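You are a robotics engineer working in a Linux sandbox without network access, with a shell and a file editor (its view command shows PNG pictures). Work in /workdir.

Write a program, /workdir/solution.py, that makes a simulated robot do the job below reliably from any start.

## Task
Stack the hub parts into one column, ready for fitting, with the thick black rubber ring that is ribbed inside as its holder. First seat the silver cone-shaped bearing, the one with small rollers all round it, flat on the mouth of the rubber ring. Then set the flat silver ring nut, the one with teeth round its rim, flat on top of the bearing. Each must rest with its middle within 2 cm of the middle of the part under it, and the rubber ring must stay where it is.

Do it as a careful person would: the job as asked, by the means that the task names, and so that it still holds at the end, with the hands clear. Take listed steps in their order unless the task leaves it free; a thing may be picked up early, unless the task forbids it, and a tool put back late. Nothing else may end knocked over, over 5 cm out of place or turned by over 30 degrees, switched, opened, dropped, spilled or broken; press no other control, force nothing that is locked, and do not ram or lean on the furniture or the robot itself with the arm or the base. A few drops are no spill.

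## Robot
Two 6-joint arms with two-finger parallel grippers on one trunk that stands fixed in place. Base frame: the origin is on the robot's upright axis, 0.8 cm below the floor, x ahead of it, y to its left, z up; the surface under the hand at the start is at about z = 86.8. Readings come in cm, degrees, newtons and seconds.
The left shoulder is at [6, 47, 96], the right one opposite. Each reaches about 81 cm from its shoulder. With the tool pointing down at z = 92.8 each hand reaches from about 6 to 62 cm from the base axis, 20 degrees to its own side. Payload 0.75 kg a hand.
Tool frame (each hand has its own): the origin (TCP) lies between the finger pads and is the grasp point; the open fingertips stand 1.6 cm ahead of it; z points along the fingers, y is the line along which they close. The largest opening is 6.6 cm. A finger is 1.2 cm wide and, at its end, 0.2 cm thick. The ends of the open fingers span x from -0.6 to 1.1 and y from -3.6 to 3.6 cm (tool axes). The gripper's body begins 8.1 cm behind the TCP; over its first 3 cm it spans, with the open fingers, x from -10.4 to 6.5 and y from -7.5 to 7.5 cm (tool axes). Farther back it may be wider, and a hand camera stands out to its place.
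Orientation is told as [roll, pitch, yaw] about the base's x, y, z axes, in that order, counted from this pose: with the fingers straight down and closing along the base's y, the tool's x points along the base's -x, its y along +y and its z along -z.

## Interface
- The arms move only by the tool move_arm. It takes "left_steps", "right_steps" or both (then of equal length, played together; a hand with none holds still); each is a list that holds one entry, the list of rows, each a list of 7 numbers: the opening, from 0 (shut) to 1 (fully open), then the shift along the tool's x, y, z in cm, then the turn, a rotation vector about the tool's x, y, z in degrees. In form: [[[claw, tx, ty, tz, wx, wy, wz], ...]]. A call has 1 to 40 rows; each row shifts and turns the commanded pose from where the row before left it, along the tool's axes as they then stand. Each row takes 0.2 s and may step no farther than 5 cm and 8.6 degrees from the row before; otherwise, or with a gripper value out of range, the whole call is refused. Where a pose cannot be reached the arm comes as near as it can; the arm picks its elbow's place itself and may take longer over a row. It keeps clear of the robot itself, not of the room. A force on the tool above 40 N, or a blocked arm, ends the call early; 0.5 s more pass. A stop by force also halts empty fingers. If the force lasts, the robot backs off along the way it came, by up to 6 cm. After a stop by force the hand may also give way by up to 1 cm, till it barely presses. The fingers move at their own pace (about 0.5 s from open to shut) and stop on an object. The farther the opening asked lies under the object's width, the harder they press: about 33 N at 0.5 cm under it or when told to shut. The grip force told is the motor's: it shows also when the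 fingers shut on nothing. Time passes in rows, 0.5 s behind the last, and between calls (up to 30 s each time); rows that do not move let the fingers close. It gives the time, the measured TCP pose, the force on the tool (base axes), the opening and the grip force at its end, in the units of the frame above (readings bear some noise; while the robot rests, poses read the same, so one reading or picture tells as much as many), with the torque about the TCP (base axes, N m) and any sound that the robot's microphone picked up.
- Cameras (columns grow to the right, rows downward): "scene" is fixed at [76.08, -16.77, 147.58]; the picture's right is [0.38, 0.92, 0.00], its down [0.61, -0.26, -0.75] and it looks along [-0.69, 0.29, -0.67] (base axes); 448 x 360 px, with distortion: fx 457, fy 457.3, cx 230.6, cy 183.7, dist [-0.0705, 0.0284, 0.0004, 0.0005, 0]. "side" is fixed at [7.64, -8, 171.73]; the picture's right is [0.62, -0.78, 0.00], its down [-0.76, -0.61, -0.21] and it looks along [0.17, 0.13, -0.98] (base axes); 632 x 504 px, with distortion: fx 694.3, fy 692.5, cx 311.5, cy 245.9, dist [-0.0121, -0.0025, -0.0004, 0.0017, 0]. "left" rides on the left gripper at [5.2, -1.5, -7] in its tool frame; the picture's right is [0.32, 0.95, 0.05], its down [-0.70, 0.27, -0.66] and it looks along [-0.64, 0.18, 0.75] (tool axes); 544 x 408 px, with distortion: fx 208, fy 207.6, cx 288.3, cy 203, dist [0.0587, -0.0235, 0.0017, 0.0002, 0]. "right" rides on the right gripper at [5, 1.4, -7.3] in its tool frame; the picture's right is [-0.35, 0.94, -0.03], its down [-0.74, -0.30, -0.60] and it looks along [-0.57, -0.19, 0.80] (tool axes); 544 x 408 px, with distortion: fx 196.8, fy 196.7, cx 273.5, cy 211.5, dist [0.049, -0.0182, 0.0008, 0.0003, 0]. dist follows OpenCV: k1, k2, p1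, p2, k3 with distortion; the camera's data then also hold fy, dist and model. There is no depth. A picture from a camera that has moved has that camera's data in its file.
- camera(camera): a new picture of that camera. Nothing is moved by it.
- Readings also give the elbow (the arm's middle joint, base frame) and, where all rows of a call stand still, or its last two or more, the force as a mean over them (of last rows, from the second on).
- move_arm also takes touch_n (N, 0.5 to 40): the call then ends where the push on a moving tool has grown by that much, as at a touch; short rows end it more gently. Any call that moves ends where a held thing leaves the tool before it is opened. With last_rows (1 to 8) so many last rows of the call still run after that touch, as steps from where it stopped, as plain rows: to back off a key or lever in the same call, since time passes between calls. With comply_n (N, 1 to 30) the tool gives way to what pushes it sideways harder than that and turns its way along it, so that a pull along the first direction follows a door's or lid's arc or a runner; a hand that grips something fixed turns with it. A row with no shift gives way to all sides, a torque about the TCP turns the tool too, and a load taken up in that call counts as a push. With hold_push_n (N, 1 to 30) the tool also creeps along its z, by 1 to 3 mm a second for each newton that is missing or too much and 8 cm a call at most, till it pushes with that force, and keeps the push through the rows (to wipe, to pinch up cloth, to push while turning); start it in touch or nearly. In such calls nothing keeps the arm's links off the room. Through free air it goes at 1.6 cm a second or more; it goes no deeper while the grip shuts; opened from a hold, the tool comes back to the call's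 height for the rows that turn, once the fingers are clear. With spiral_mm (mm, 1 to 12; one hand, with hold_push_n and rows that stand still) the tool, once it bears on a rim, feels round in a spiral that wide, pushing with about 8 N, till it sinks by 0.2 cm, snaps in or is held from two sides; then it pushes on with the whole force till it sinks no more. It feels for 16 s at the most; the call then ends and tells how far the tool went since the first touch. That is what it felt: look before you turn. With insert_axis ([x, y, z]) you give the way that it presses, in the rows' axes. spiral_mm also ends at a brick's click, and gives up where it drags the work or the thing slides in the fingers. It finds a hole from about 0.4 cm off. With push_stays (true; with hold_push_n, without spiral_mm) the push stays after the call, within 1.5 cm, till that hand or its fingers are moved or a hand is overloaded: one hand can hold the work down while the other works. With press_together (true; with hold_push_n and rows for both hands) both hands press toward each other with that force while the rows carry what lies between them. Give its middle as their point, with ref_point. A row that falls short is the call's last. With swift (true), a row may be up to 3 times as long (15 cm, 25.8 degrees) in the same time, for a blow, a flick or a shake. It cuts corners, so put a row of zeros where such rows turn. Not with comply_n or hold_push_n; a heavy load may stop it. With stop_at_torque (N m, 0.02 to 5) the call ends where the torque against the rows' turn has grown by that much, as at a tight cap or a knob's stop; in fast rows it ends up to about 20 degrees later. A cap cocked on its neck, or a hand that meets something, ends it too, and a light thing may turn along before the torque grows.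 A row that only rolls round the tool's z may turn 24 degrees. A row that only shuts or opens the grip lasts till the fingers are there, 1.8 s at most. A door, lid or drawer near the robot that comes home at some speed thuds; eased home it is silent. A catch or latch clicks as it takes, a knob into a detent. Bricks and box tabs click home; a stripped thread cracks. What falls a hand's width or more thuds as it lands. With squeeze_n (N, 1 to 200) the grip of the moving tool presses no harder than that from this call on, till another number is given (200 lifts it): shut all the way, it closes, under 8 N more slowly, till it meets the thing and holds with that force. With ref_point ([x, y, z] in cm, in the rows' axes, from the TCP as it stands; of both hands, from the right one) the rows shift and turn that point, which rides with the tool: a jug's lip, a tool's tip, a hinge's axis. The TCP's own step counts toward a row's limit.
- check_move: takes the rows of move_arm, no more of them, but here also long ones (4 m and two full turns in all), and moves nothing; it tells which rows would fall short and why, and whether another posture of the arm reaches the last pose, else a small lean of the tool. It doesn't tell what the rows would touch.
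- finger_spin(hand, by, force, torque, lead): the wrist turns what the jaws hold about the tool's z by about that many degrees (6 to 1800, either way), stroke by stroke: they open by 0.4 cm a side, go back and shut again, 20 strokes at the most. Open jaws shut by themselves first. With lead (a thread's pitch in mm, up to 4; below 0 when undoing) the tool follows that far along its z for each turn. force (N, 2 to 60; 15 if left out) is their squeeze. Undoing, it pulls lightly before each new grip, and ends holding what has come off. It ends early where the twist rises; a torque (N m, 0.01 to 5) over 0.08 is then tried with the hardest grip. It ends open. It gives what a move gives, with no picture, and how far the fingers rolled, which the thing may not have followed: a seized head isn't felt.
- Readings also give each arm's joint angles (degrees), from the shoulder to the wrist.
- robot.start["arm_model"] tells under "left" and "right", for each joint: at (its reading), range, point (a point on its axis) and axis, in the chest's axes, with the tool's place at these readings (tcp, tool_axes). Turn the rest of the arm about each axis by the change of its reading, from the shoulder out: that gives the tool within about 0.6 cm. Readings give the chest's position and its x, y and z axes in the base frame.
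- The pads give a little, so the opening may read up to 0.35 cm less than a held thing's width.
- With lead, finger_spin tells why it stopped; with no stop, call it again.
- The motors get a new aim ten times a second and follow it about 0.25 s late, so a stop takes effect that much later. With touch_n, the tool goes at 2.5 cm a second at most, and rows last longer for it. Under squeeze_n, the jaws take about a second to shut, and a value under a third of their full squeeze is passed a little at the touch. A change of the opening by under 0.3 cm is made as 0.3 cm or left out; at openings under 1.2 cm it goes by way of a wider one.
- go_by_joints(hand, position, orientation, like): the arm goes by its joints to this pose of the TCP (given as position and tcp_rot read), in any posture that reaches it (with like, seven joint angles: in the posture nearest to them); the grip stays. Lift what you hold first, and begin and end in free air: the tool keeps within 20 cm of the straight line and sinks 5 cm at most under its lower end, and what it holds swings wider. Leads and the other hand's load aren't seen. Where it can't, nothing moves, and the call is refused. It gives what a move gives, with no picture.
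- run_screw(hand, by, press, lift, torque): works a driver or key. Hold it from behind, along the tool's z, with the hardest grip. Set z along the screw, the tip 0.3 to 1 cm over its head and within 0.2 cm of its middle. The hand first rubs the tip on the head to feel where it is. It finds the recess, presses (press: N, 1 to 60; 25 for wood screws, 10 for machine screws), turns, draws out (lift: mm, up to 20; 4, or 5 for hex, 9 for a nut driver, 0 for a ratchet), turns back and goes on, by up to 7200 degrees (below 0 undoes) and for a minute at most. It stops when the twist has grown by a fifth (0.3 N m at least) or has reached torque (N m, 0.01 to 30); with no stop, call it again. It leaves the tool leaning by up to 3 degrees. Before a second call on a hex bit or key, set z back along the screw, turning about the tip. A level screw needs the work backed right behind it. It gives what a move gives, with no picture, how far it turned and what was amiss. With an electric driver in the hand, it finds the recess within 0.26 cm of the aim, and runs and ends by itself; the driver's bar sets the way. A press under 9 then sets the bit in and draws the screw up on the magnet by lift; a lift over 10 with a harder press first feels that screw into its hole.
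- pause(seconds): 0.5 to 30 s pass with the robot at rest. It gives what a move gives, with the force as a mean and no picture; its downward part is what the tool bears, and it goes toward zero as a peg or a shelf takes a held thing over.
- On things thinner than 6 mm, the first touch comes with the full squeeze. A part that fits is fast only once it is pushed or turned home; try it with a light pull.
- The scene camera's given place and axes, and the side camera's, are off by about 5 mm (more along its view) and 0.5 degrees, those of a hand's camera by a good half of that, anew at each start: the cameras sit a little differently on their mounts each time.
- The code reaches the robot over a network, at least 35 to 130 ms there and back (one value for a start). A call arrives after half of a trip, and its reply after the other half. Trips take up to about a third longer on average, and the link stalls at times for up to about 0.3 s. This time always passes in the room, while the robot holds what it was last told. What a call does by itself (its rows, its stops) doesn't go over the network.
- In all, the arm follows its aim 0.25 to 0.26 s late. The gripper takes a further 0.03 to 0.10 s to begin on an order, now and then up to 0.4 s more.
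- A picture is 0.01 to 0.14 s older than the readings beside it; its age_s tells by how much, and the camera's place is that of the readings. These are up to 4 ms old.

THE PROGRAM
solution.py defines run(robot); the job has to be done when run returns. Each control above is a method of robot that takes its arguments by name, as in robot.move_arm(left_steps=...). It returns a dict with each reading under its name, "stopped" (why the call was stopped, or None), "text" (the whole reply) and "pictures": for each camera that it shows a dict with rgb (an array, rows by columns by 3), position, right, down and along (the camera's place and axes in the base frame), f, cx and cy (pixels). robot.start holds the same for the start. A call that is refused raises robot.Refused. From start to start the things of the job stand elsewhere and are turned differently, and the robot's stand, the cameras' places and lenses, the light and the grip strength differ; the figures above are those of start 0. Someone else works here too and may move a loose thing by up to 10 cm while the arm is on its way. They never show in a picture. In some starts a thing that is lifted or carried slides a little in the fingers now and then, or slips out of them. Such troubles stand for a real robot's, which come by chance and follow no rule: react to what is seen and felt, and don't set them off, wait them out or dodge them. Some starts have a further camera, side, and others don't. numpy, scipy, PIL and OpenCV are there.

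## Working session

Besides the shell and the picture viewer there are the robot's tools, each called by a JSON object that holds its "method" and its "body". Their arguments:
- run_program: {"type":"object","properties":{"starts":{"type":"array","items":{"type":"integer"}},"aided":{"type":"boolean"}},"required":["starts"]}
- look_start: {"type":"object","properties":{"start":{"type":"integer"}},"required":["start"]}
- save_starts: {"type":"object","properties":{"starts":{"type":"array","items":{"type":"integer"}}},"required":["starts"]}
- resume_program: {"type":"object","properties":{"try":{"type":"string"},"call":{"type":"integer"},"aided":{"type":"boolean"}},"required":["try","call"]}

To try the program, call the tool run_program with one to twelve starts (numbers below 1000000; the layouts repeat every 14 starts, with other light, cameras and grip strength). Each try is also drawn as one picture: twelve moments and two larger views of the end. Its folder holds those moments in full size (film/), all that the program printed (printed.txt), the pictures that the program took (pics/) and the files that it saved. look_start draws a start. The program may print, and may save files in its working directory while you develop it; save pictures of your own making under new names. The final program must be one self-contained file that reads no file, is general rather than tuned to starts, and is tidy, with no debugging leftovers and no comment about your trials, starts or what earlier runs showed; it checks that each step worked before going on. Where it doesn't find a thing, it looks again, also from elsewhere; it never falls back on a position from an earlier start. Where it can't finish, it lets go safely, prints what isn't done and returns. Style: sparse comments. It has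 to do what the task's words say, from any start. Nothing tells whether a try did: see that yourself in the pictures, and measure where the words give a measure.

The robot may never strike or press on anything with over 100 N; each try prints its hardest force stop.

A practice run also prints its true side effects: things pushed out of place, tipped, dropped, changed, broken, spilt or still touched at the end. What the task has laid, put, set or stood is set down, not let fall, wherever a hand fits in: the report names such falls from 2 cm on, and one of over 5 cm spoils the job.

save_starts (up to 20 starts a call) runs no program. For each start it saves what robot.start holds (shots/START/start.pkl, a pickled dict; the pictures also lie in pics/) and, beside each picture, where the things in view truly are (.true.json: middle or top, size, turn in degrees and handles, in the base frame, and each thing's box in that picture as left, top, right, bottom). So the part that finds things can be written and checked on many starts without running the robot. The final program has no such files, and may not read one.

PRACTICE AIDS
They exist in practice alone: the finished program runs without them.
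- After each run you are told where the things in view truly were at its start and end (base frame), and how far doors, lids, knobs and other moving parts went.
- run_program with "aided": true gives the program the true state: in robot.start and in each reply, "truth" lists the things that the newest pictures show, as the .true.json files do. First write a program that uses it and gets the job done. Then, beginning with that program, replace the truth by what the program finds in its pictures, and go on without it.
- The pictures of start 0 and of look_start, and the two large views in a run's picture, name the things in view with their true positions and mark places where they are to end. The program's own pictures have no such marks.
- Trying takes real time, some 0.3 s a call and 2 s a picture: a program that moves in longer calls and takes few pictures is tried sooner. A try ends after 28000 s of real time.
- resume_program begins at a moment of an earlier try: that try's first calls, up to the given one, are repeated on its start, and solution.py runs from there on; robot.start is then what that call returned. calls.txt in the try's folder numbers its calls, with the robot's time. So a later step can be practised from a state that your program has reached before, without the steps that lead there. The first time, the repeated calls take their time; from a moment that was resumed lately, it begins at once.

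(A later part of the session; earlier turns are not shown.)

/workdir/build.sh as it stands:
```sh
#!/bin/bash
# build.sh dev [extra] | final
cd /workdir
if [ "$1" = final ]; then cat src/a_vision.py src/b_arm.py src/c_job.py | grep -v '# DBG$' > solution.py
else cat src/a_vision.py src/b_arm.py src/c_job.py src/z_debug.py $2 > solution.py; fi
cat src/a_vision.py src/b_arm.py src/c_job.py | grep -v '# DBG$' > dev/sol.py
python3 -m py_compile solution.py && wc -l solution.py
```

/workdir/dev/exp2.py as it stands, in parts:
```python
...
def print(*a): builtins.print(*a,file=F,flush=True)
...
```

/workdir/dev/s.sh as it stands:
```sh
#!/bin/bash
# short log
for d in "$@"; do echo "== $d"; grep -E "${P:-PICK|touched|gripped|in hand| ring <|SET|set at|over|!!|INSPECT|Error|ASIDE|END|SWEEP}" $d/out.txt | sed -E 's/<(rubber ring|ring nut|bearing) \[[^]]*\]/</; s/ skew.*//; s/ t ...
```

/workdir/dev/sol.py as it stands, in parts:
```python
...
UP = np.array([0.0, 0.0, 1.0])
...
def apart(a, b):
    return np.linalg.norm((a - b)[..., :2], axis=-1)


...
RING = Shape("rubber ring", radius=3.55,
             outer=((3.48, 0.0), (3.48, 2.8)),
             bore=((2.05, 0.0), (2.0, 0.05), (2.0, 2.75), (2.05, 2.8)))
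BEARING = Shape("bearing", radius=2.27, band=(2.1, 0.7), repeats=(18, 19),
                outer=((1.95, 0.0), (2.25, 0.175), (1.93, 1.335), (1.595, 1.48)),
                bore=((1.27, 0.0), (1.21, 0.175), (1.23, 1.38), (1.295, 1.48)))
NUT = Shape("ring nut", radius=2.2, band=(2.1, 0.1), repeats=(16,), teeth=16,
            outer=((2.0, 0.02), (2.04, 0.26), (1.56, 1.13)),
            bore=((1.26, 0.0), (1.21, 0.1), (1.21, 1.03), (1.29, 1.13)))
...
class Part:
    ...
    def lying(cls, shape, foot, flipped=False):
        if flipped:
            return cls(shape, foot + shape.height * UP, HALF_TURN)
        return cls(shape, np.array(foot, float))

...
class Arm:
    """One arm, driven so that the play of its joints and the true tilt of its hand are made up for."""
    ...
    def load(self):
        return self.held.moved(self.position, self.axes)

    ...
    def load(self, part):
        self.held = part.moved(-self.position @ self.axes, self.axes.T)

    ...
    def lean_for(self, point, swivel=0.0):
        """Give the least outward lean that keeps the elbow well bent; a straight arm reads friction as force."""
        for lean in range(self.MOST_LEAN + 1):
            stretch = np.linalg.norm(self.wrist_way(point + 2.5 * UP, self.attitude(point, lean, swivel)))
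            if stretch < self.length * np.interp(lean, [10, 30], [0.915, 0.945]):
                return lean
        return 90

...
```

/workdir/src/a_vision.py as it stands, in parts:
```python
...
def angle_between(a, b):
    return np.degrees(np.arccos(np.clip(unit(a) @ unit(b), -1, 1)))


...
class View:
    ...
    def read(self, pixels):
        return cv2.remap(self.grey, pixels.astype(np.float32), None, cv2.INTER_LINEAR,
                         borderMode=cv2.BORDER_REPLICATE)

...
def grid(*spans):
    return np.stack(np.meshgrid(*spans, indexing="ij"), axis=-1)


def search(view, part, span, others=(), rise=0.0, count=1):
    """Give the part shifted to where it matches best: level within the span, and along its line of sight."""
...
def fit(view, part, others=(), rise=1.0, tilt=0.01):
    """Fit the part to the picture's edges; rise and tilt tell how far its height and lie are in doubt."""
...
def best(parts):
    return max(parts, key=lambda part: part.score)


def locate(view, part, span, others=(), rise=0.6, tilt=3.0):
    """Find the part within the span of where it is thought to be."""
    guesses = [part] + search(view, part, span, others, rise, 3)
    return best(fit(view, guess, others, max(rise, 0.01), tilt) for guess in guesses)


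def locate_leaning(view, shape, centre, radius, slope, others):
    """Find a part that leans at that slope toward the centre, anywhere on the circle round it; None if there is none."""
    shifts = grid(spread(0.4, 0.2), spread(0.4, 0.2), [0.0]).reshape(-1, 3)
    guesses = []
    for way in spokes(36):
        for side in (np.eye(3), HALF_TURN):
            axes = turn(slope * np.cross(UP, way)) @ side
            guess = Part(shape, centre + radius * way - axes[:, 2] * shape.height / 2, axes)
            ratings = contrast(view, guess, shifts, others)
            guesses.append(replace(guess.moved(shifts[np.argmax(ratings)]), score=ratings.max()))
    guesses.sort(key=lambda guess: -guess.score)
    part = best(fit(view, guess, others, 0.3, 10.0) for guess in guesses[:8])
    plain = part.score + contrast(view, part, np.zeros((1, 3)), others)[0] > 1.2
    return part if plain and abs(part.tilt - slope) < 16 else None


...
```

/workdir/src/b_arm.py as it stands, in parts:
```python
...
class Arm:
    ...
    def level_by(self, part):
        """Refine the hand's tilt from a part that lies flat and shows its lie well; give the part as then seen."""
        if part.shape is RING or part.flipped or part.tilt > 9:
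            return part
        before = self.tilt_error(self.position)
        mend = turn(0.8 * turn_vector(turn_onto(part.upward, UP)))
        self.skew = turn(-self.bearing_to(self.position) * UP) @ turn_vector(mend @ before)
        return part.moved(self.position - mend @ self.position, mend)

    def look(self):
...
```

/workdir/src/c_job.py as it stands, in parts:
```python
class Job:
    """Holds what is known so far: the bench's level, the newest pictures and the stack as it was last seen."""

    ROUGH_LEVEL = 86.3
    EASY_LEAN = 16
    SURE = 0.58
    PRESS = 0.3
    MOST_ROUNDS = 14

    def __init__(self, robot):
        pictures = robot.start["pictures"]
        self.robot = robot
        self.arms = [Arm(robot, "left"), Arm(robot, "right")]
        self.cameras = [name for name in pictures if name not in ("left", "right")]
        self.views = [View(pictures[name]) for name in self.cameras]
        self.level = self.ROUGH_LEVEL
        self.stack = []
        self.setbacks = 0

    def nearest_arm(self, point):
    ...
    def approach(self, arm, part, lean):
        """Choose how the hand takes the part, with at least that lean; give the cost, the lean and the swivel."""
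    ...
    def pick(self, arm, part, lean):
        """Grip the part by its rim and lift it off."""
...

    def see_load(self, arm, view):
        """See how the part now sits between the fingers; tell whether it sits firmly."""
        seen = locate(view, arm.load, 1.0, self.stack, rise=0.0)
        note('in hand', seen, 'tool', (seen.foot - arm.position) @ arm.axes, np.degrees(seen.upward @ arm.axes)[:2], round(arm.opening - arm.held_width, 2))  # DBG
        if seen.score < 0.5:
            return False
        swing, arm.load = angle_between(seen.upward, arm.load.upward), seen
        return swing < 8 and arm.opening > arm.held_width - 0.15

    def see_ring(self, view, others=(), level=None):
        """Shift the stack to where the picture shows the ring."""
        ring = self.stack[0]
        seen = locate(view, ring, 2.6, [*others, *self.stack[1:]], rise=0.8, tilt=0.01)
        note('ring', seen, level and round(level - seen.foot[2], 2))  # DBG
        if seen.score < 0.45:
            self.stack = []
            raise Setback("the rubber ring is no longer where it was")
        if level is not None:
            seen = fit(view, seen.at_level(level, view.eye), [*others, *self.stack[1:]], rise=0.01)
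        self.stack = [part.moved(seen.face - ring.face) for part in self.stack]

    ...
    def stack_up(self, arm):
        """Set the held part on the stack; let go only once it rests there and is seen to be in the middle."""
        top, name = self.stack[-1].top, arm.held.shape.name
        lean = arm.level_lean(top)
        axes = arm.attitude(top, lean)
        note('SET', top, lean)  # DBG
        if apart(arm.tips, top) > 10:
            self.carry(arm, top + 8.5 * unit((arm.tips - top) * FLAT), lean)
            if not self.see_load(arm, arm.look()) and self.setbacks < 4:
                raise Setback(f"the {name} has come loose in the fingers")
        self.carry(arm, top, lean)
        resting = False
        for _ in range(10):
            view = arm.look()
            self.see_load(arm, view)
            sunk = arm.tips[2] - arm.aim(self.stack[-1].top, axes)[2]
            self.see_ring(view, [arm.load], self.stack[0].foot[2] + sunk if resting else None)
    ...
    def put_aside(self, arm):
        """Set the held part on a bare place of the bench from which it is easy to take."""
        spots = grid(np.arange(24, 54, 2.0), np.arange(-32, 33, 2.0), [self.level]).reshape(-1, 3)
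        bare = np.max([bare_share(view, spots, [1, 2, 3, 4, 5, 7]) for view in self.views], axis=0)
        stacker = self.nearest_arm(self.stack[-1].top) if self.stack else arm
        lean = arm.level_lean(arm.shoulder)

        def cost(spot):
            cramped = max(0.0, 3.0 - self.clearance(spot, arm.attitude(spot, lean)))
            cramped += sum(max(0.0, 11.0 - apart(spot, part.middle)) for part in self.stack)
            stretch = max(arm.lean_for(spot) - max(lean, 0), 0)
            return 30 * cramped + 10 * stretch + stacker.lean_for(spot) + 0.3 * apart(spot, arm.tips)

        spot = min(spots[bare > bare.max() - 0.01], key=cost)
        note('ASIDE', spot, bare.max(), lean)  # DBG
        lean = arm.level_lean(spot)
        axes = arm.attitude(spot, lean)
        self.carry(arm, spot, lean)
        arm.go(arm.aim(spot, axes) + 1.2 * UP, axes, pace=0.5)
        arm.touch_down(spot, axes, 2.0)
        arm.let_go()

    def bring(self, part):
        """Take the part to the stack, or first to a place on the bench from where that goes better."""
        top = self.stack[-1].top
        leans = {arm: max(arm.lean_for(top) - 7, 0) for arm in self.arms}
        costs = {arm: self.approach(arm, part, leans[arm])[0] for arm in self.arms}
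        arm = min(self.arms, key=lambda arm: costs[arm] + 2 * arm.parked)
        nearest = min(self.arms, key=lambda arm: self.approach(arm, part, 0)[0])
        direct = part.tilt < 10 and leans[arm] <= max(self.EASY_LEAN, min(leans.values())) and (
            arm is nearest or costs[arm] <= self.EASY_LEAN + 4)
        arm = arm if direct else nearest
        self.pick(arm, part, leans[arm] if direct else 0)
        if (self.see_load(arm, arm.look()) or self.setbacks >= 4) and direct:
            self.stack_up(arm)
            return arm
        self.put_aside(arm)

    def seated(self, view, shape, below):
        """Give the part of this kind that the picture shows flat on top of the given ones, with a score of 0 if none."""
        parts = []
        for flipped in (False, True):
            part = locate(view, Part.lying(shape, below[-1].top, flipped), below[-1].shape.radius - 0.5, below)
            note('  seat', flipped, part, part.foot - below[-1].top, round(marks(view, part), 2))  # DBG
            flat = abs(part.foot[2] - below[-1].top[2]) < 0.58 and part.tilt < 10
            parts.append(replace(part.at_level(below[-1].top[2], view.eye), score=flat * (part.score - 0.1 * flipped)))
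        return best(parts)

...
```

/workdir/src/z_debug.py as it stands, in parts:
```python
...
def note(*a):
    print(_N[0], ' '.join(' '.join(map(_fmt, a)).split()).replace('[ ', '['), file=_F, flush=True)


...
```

```bash
cd /workdir && N=70 dev/s.sh runs/014_start13
```

```text
== runs/014_start13
7 PICK left < sc 0.00 d [-0.21 -0.45 0.16] t0> 0 0
18 touched True [-0.1 0.05 0. ] 0.21
20 gripped -0.13 12.5 4.47
23 in hand < tilt [0.6 -0.4] sc 0.91 d [-0.33 -0.61 0.08] t1> tool [0.44 -0.02 1.58] [0.35 -0.13] 0.0
23 SET [37.49 11.84 88.92] -0.34657630548816826
26 in hand < tilt [-0.3 -0.2] sc 0.97 d [-0.26 -0.65 0.04] t0> tool [0.47 0. 1.57] [0.42 -0.16] 0.0
29 in hand < tilt [-0.4 -0.7] sc 0.85 d [-0.4 -0.85 -0.07] t0> tool [0.46 -0.01 1.58] [0.17 -0.69] 0.0
29 ring < sc 1.00 d [-0.47 -0.71 -0.16] t0> None
29 over [0.67 0.17 1.55] 1.47
31 in hand < tilt [0.2 -0.5] sc 0.90 d [-0.43 -0.77 0.04] t0> tool [0.51 -0.01 1.58] [-0.21 -0.04] 0.0
31 ring < sc 1.00 d [-0.47 -0.77 -0.11] t0> None
31 over [-0.06 0.2 1.21] 1.26
38 in hand < tilt [-0.6 0.1] sc 0.81 d [-0.44 -0.89 -0.01] t0> tool [0.43 -0. 1.6 ] [0.44 -0.23] 0.0
38 ring < sc 1.00 d [-0.43 -0.81 -0.24] t0> 0.01
38 set at [0.09 -0.08 0. ] -0.12
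45 ring < sc 1.00 d [-0.54 -0.81 -0.07] t0> None
45 INSPECT 2 < tilt [-1. 1.3] sc 0.78 d [-0.44 -0.88 -0.03] t1> [0.11 -0.08 0. ]
51 PICK right < sc 0.00 d [-0.19 -0.42 0.09] t0> 0 0
67 touched True [0.17 -0.06 0. ] -0.11
69 gripped -0.12 9.6 4.16
72 in hand < tilt [0.1 0.5] sc 0.91 d [-0.1 -0.31 0.07] t1> tool [0.73 0.03 1.6 ] [0.23 0.48] 0.0
72 ASIDE [36. -4. 86.12] 1.0 -0.23232591699022534
91 PICK left < sc 0.00 d [-0.14 -0.48 0.19] t0> 16 0
110 touched True [-0.04 0.07 0.01] -0.07
112 gripped -0.07 8.7 4.25
115 in hand < tilt [-1. -1.1] sc 0.84 d [-0.8 -1.12 0.11] t1> tool [0.65 0.01 1.72] [-15.27 -0.78] 0.0
115 SET [36.67 11.61 90.41] 15.461576391195488
118 in hand < tilt [-0.9 0.4] sc 0.96 d [-0.76 -1.12 0.19] t0> tool [0.69 0.01 1.71] [-14.58 -0.52] 0.0
120 !! 6.8 stopped in row 5 (left hand): the held thing left the tool; the commanded pose is now the measured one []
120 SETBACK the ring nut left the fingers
126 ring < sc 1.00 d [-0.47 -0.85 -0.03] t0> None
126 INSPECT 2 < tilt [-1.1 1.4] sc 0.72 d [-0.39 -0.9 0.01] t1> [0.09 -0.06 0. ]
129 ring < sc 1.00 d [-0.58 -0.88 -0.01] t0> None
129 INSPECT 2 < tilt [-1.8 0.4] sc 0.71 d [-0.49 -0.91 0.03] t1> [0.11 -0.04 0. ]
133 PICK left < sc 0.00 d [2.43 0.33 -3.3 ] t0> 2 0
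147 touched True [0.16 -0.04 -0.01] -0.04
149 gripped -0.06 13.4 4.22
152 in hand < tilt [-2.6 2.8] sc 0.82 d [-0.51 -0.95 -0.16] t180> tool [0.72 -0.01 1.66] [1.71 -0.5 ] 0.0
152 SET [36.64 11.58 90.47] -1.7093667235977674
155 in hand < tilt [11.8 -5.1] sc 0.71 d [-0.48 -0.73 -0.06] t177> tool [1.01 -0.07 1.64] [-10.63 5.38] -0.04
155 ring < sc 1.00 d [-0.4 -0.81 -0.15] t0> None
155 over [-0.51 0.28 1.65] 1.51
157 in hand < tilt [6.6 -1.3] sc 0.82 d [-0.36 -0.84 -0.1 ] t175> tool [0.75 -0.06 1.66] [-2.65 4.12] -0.04
157 ring < sc 1.00 d [-0.4 -0.77 -0.19] t0> None
157 over [-0.03 0.08 0.71] 0.67
163 in hand < tilt [8.9 -4.3] sc 0.78 d [-0.46 -0.77 -0.1 ] t177> tool [0.89 -0.01 1.64] [-8.04 3.67] -0.04
163 ring < sc 1.00 d [-0.39 -0.78 -0.15] t0> 0.52
163 set at [0.04 0.05 0.02] 0.56
170 ring < sc 0.79 d [-0.51 -0.86 -0.03] t0> None
170 INSPECT 3 < tilt [4.9 0.5] sc 0.70 d [-0.54 -0.91 0.01] t179> [0.01 -0.02 0. ]
174 END 3 [0. 0. 2.1] [0.2 0. 1.3]
```

```bash
cd /workdir && cat > dev/x.py <<'EOF'
import sys,pickle,json; sys.path.insert(0,'dev')
from sol import *
N={'ribbed rubber ring':RING,'taper roller bearing':BEARING,'toothed ring nut':NUT}
class R: pass
for i in range(40):
    r=R(); r.start=pickle.load(open(f'shots/{i}/start.pkl','rb'))
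    T={N[t['name']]:np.array(t['centre']) for t in json.load(open(f'shots/{i}/pics/000_scene.true.json'))['things'] if t['name'] in N}
    A=[Arm(r,'left'),Arm(r,'right')]
    ring=Part.lying(RING,T[RING]-1.4*UP)
    print(i,A[0].shoulder.round(0),'ring',[a.lean_for(ring.top) for a in A],[a.lean_for(ring.top+1.5*UP) for a in A],'b',[a.lean_for(T[BEARING]-.7*UP) for a in A],'n',[a.lean_for(T[NUT]-.5*UP) for a in A], 'd %.0f %.0f'%(apart(T[RING],T[BEARING]),apart(T[RING],T[NUT])))
EOF
python3 dev/x.py
```

```text
0 [ 6. 47. 96.] ring [10, 8] [12, 10] b [0, 37] n [29, 0] d 16 12
1 [ 6. 47. 96.] ring [1, 18] [2, 19] b [0, 90] n [90, 18] d 20 23
2 [ 6. 47. 96.] ring [12, 23] [13, 24] b [0, 90] n [29, 2] d 12 11
3 [ 6. 47. 96.] ring [8, 15] [9, 16] b [0, 41] n [90, 23] d 13 17
4 [ 6. 47. 96.] ring [11, 7] [12, 8] b [0, 90] n [90, 0] d 22 19
5 [ 6. 47. 96.] ring [4, 22] [6, 23] b [0, 90] n [28, 0] d 17 15
6 [ 6. 47. 96.] ring [0, 40] [0, 41] b [0, 90] n [10, 40] d 15 11
7 [ 6. 47. 96.] ring [10, 24] [11, 25] b [0, 20] n [90, 0] d 10 31
8 [ 6. 47. 96.] ring [0, 36] [0, 37] b [0, 90] n [90, 0] d 14 27
9 [ 6. 47. 96.] ring [24, 17] [24, 18] b [0, 90] n [90, 0] d 21 14
10 [ 6. 47. 96.] ring [18, 0] [19, 0] b [0, 90] n [38, 0] d 35 10
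11 [ 6. 47. 96.] ring [4, 25] [6, 26] b [0, 90] n [90, 0] d 15 24
12 [ 6. 47. 96.] ring [0, 24] [0, 25] b [0, 90] n [90, 0] d 16 25
13 [ 6. 47. 96.] ring [0, 35] [0, 36] b [0, 90] n [35, 0] d 13 27
14 [ 6. 47. 96.] ring [10, 8] [12, 10] b [0, 37] n [29, 0] d 16 12
15 [ 6. 47. 96.] ring [1, 18] [2, 19] b [0, 90] n [90, 18] d 20 23
16 [ 6. 47. 96.] ring [12, 23] [13, 24] b [0, 90] n [28, 2] d 12 11
17 [ 6. 47. 96.] ring [8, 15] [9, 16] b [0, 41] n [90, 23] d 13 17
18 [ 6. 47. 96.] ring [11, 7] [12, 8] b [0, 90] n [90, 0] d 22 19
19 [ 6. 47. 96.] ring [4, 22] [6, 23] b [0, 90] n [28, 0] d 17 15
20 [ 6. 47. 96.] ring [0, 40] [0, 41] b [0, 90] n [10, 41] d 15 11
21 [ 6. 47. 96.] ring [10, 24] [11, 25] b [0, 20] n [90, 0] d 10 31
22 [ 6. 47. 96.] ring [0, 36] [0, 37] b [0, 90] n [90, 0] d 14 27
23 [ 6. 47. 96.] ring [24, 17] [24, 18] b [0, 90] n [90, 0] d 21 14
24 [ 6. 47. 96.] ring [18, 0] [19, 0] b [0, 90] n [38, 0] d 35 10
25 [ 6. 47. 96.] ring [4, 25] [6, 26] b [0, 90] n [90, 0] d 15 24
26 [ 6. 47. 96.] ring [0, 24] [0, 24] b [0, 90] n [90, 0] d 16 25
27 [ 6. 47. 96.] ring [0, 35] [0, 36] b [0, 90] n [35, 0] d 13 27
28 [ 6. 47. 96.] ring [10, 8] [11, 10] b [0, 37] n [29, 0] d 16 12
29 [ 6. 47. 96.] ring [1, 18] [2, 19] b [0, 90] n [90, 18] d 20 23
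30 [ 6. 47. 96.] ring [12, 23] [13, 24] b [0, 90] n [29, 2] d 12 11
31 [ 6. 47. 96.] ring [8, 15] [9, 16] b [0, 41] n [90, 23] d 13 17
32 [ 6. 47. 96.] ring [11, 7] [12, 8] b [0, 90] n [90, 0] d 22 19
33 [ 6. 47. 96.] ring [4, 22] [6, 23] b [0, 90] n [28, 0] d 17 15
34 [ 6. 47. 96.] ring [0, 40] [0, 41] b [0, 90] n [10, 41] d 15 11
35 [ 6. 47. 96.] ring [10, 24] [11, 25] b [0, 20] n [90, 0] d 10 31
36 [ 6. 47. 96.] ring [0, 36] [0, 37] b [0, 90] n [90, 0] d 14 27
37 [ 6. 47. 96.] ring [24, 17] [24, 18] b [0, 90] n [90, 0] d 21 14
38 [ 6. 47. 96.] ring [18, 0] [19, 0] b [0, 90] n [38, 0] d 35 10
39 [ 6. 47. 96.] ring [4, 25] [6, 26] b [0, 90] n [90, 0] d 15 24
```

View /workdir/runs/014_start13/film.png

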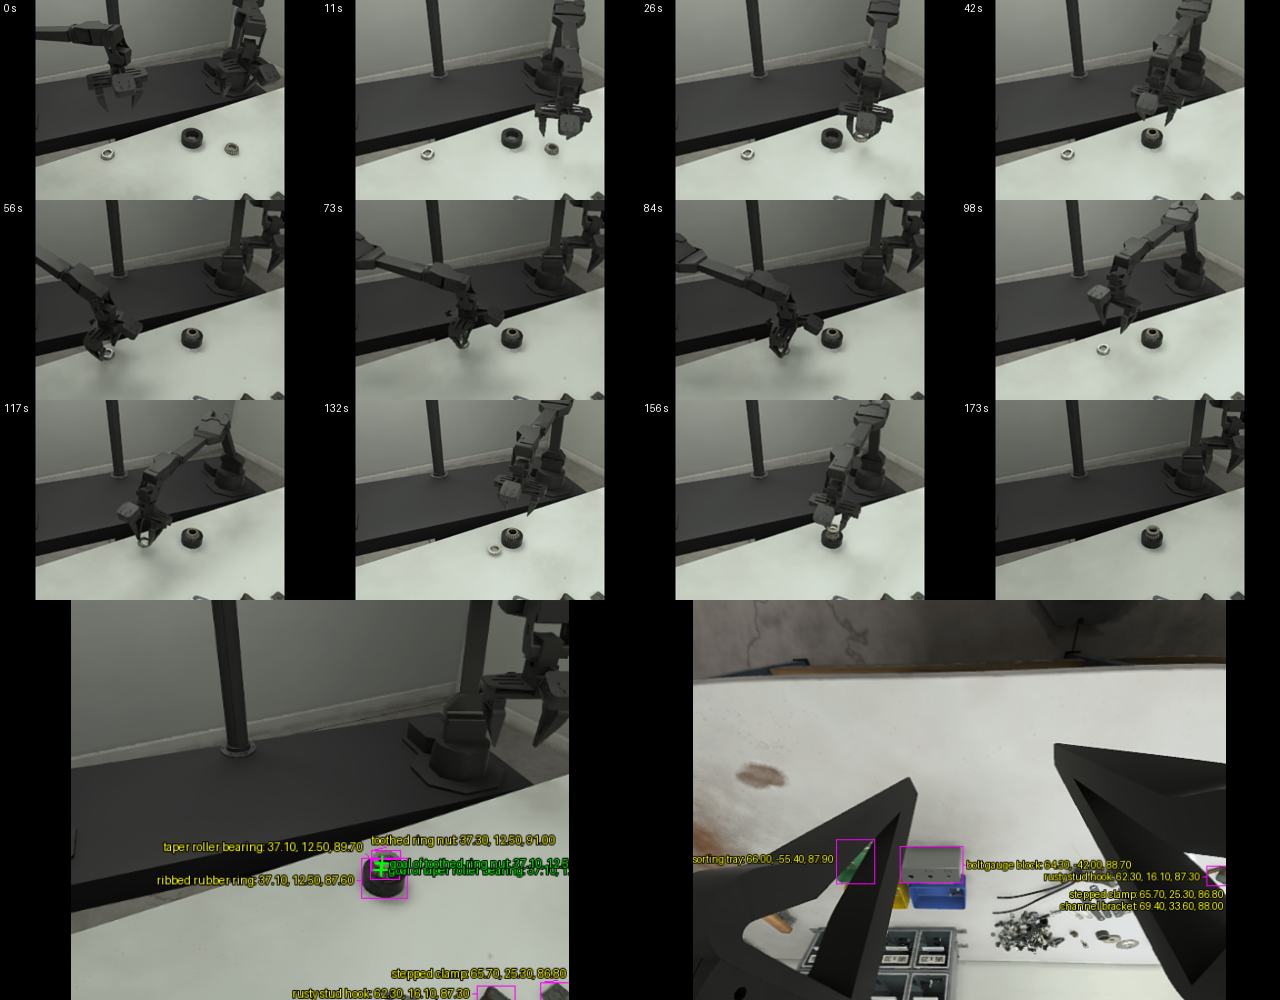

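```bash
cd /workdir && python3 - <<'EOF'
s=open('src/c_job.py').read()
old=s[s.index('    def bring'):s.index('    def seated')]
new='''    def bring(self, part):
        """Take the part to the stack and give the arm that did; or else first to a better place on the bench."""
        top = self.stack[-1].top
        leans = {arm: max(arm.lean_for(top) - 7, 0) for arm in self.arms}
        to_stack = {arm: self.approach(arm, part, leans[arm])[0] + 2 * arm.parked for arm in self.arms}
        to_lift = {arm: self.approach(arm, part, 0)[0] for arm in self.arms}
        bearable = max(self.EASY_LEAN + 5 * self.detours, min(to_lift.values()) + 4)
        direct = part.tilt < 10 and min(to_stack.values()) <= bearable
        arm = min(self.arms, key=(to_stack if direct else to_lift).get)
        self.pick(arm, part, leans[arm] if direct else 0)
        if direct and self.holds_firmly(arm):
            self.stack_up(arm)
            return arm
        self.put_aside(arm)

'''
s=s.replace(old,new).replace("EASY_LEAN = 16","EASY_LEAN = 21").replace("        self.setbacks = 0\n","        self.setbacks = self.detours = 0\n")
old=s[s.index('    def see_load'):s.index('    def see_ring')]
new='''    def see_load(self, arm, view):
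        """See how the part now sits between the fingers; tell whether it shows there."""
        seen = locate(view, arm.load, 1.0, self.stack, rise=0.0)
        note('in hand', seen, 'tool', (seen.foot - arm.position) @ arm.axes, np.degrees(seen.upward @ arm.axes)[:2], round(arm.opening - arm.held_width, 2))  # DBG
        if seen.score > 0.5:
            arm.load = seen
        return seen.score > 0.5

    def holds_firmly(self, arm):
        """Tell whether the part is still held as it was gripped; after several new grips, make do with any."""
        before = arm.load.upward
        steady = self.see_load(arm, arm.look()) and angle_between(arm.load.upward, before) < 8
        return steady and arm.opening > arm.held_width - 0.15 or self.detours > 3

'''
s=s.replace(old,new).replace("if not self.see_load(arm, arm.look()) and self.setbacks < 4:","if not self.holds_firmly(arm):")
s=s.replace('''        spots = grid(np.arange(24, 54''','''        self.detours += 1
        spots = grid(np.arange(24, 54''')
open('src/c_job.py','w').write(s)
s=open('src/a_vision.py').read()
old=s[s.index('def locate('):s.index('def locate_leaning')]
new='''def locate(view, part, span, others=(), rise=0.6):
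    """Find the part within the span of where it is thought to be; only a cone seen from its narrow end tells its lie."""
    tilt = 0.01 if part.shape is RING or part.flipped else 3.0
    guesses = [part] + search(view, part, span, others, rise, 3)
    return best(fit(view, guess, others, max(rise, 0.01), tilt) for guess in guesses)


'''
s=s.replace(old,new)
open('src/a_vision.py','w').write(s)
s=open('src/c_job.py').read()
s=s.replace("rise=0.8, tilt=0.01)","rise=0.8)")
open('src/c_job.py','w').write(s)
s=open('src/b_arm.py').read()
s=s.replace("if part.shape is RING or part.flipped or part.tilt > 9:","if part.tilt > 9:").replace("a part that lies flat and shows its lie well; give the part as then seen","a part that lies flat; give the part as it is then seen")
open('src/b_arm.py','w').write(s)
EOF
./build.sh dev
```

```text
1102 solution.py
```

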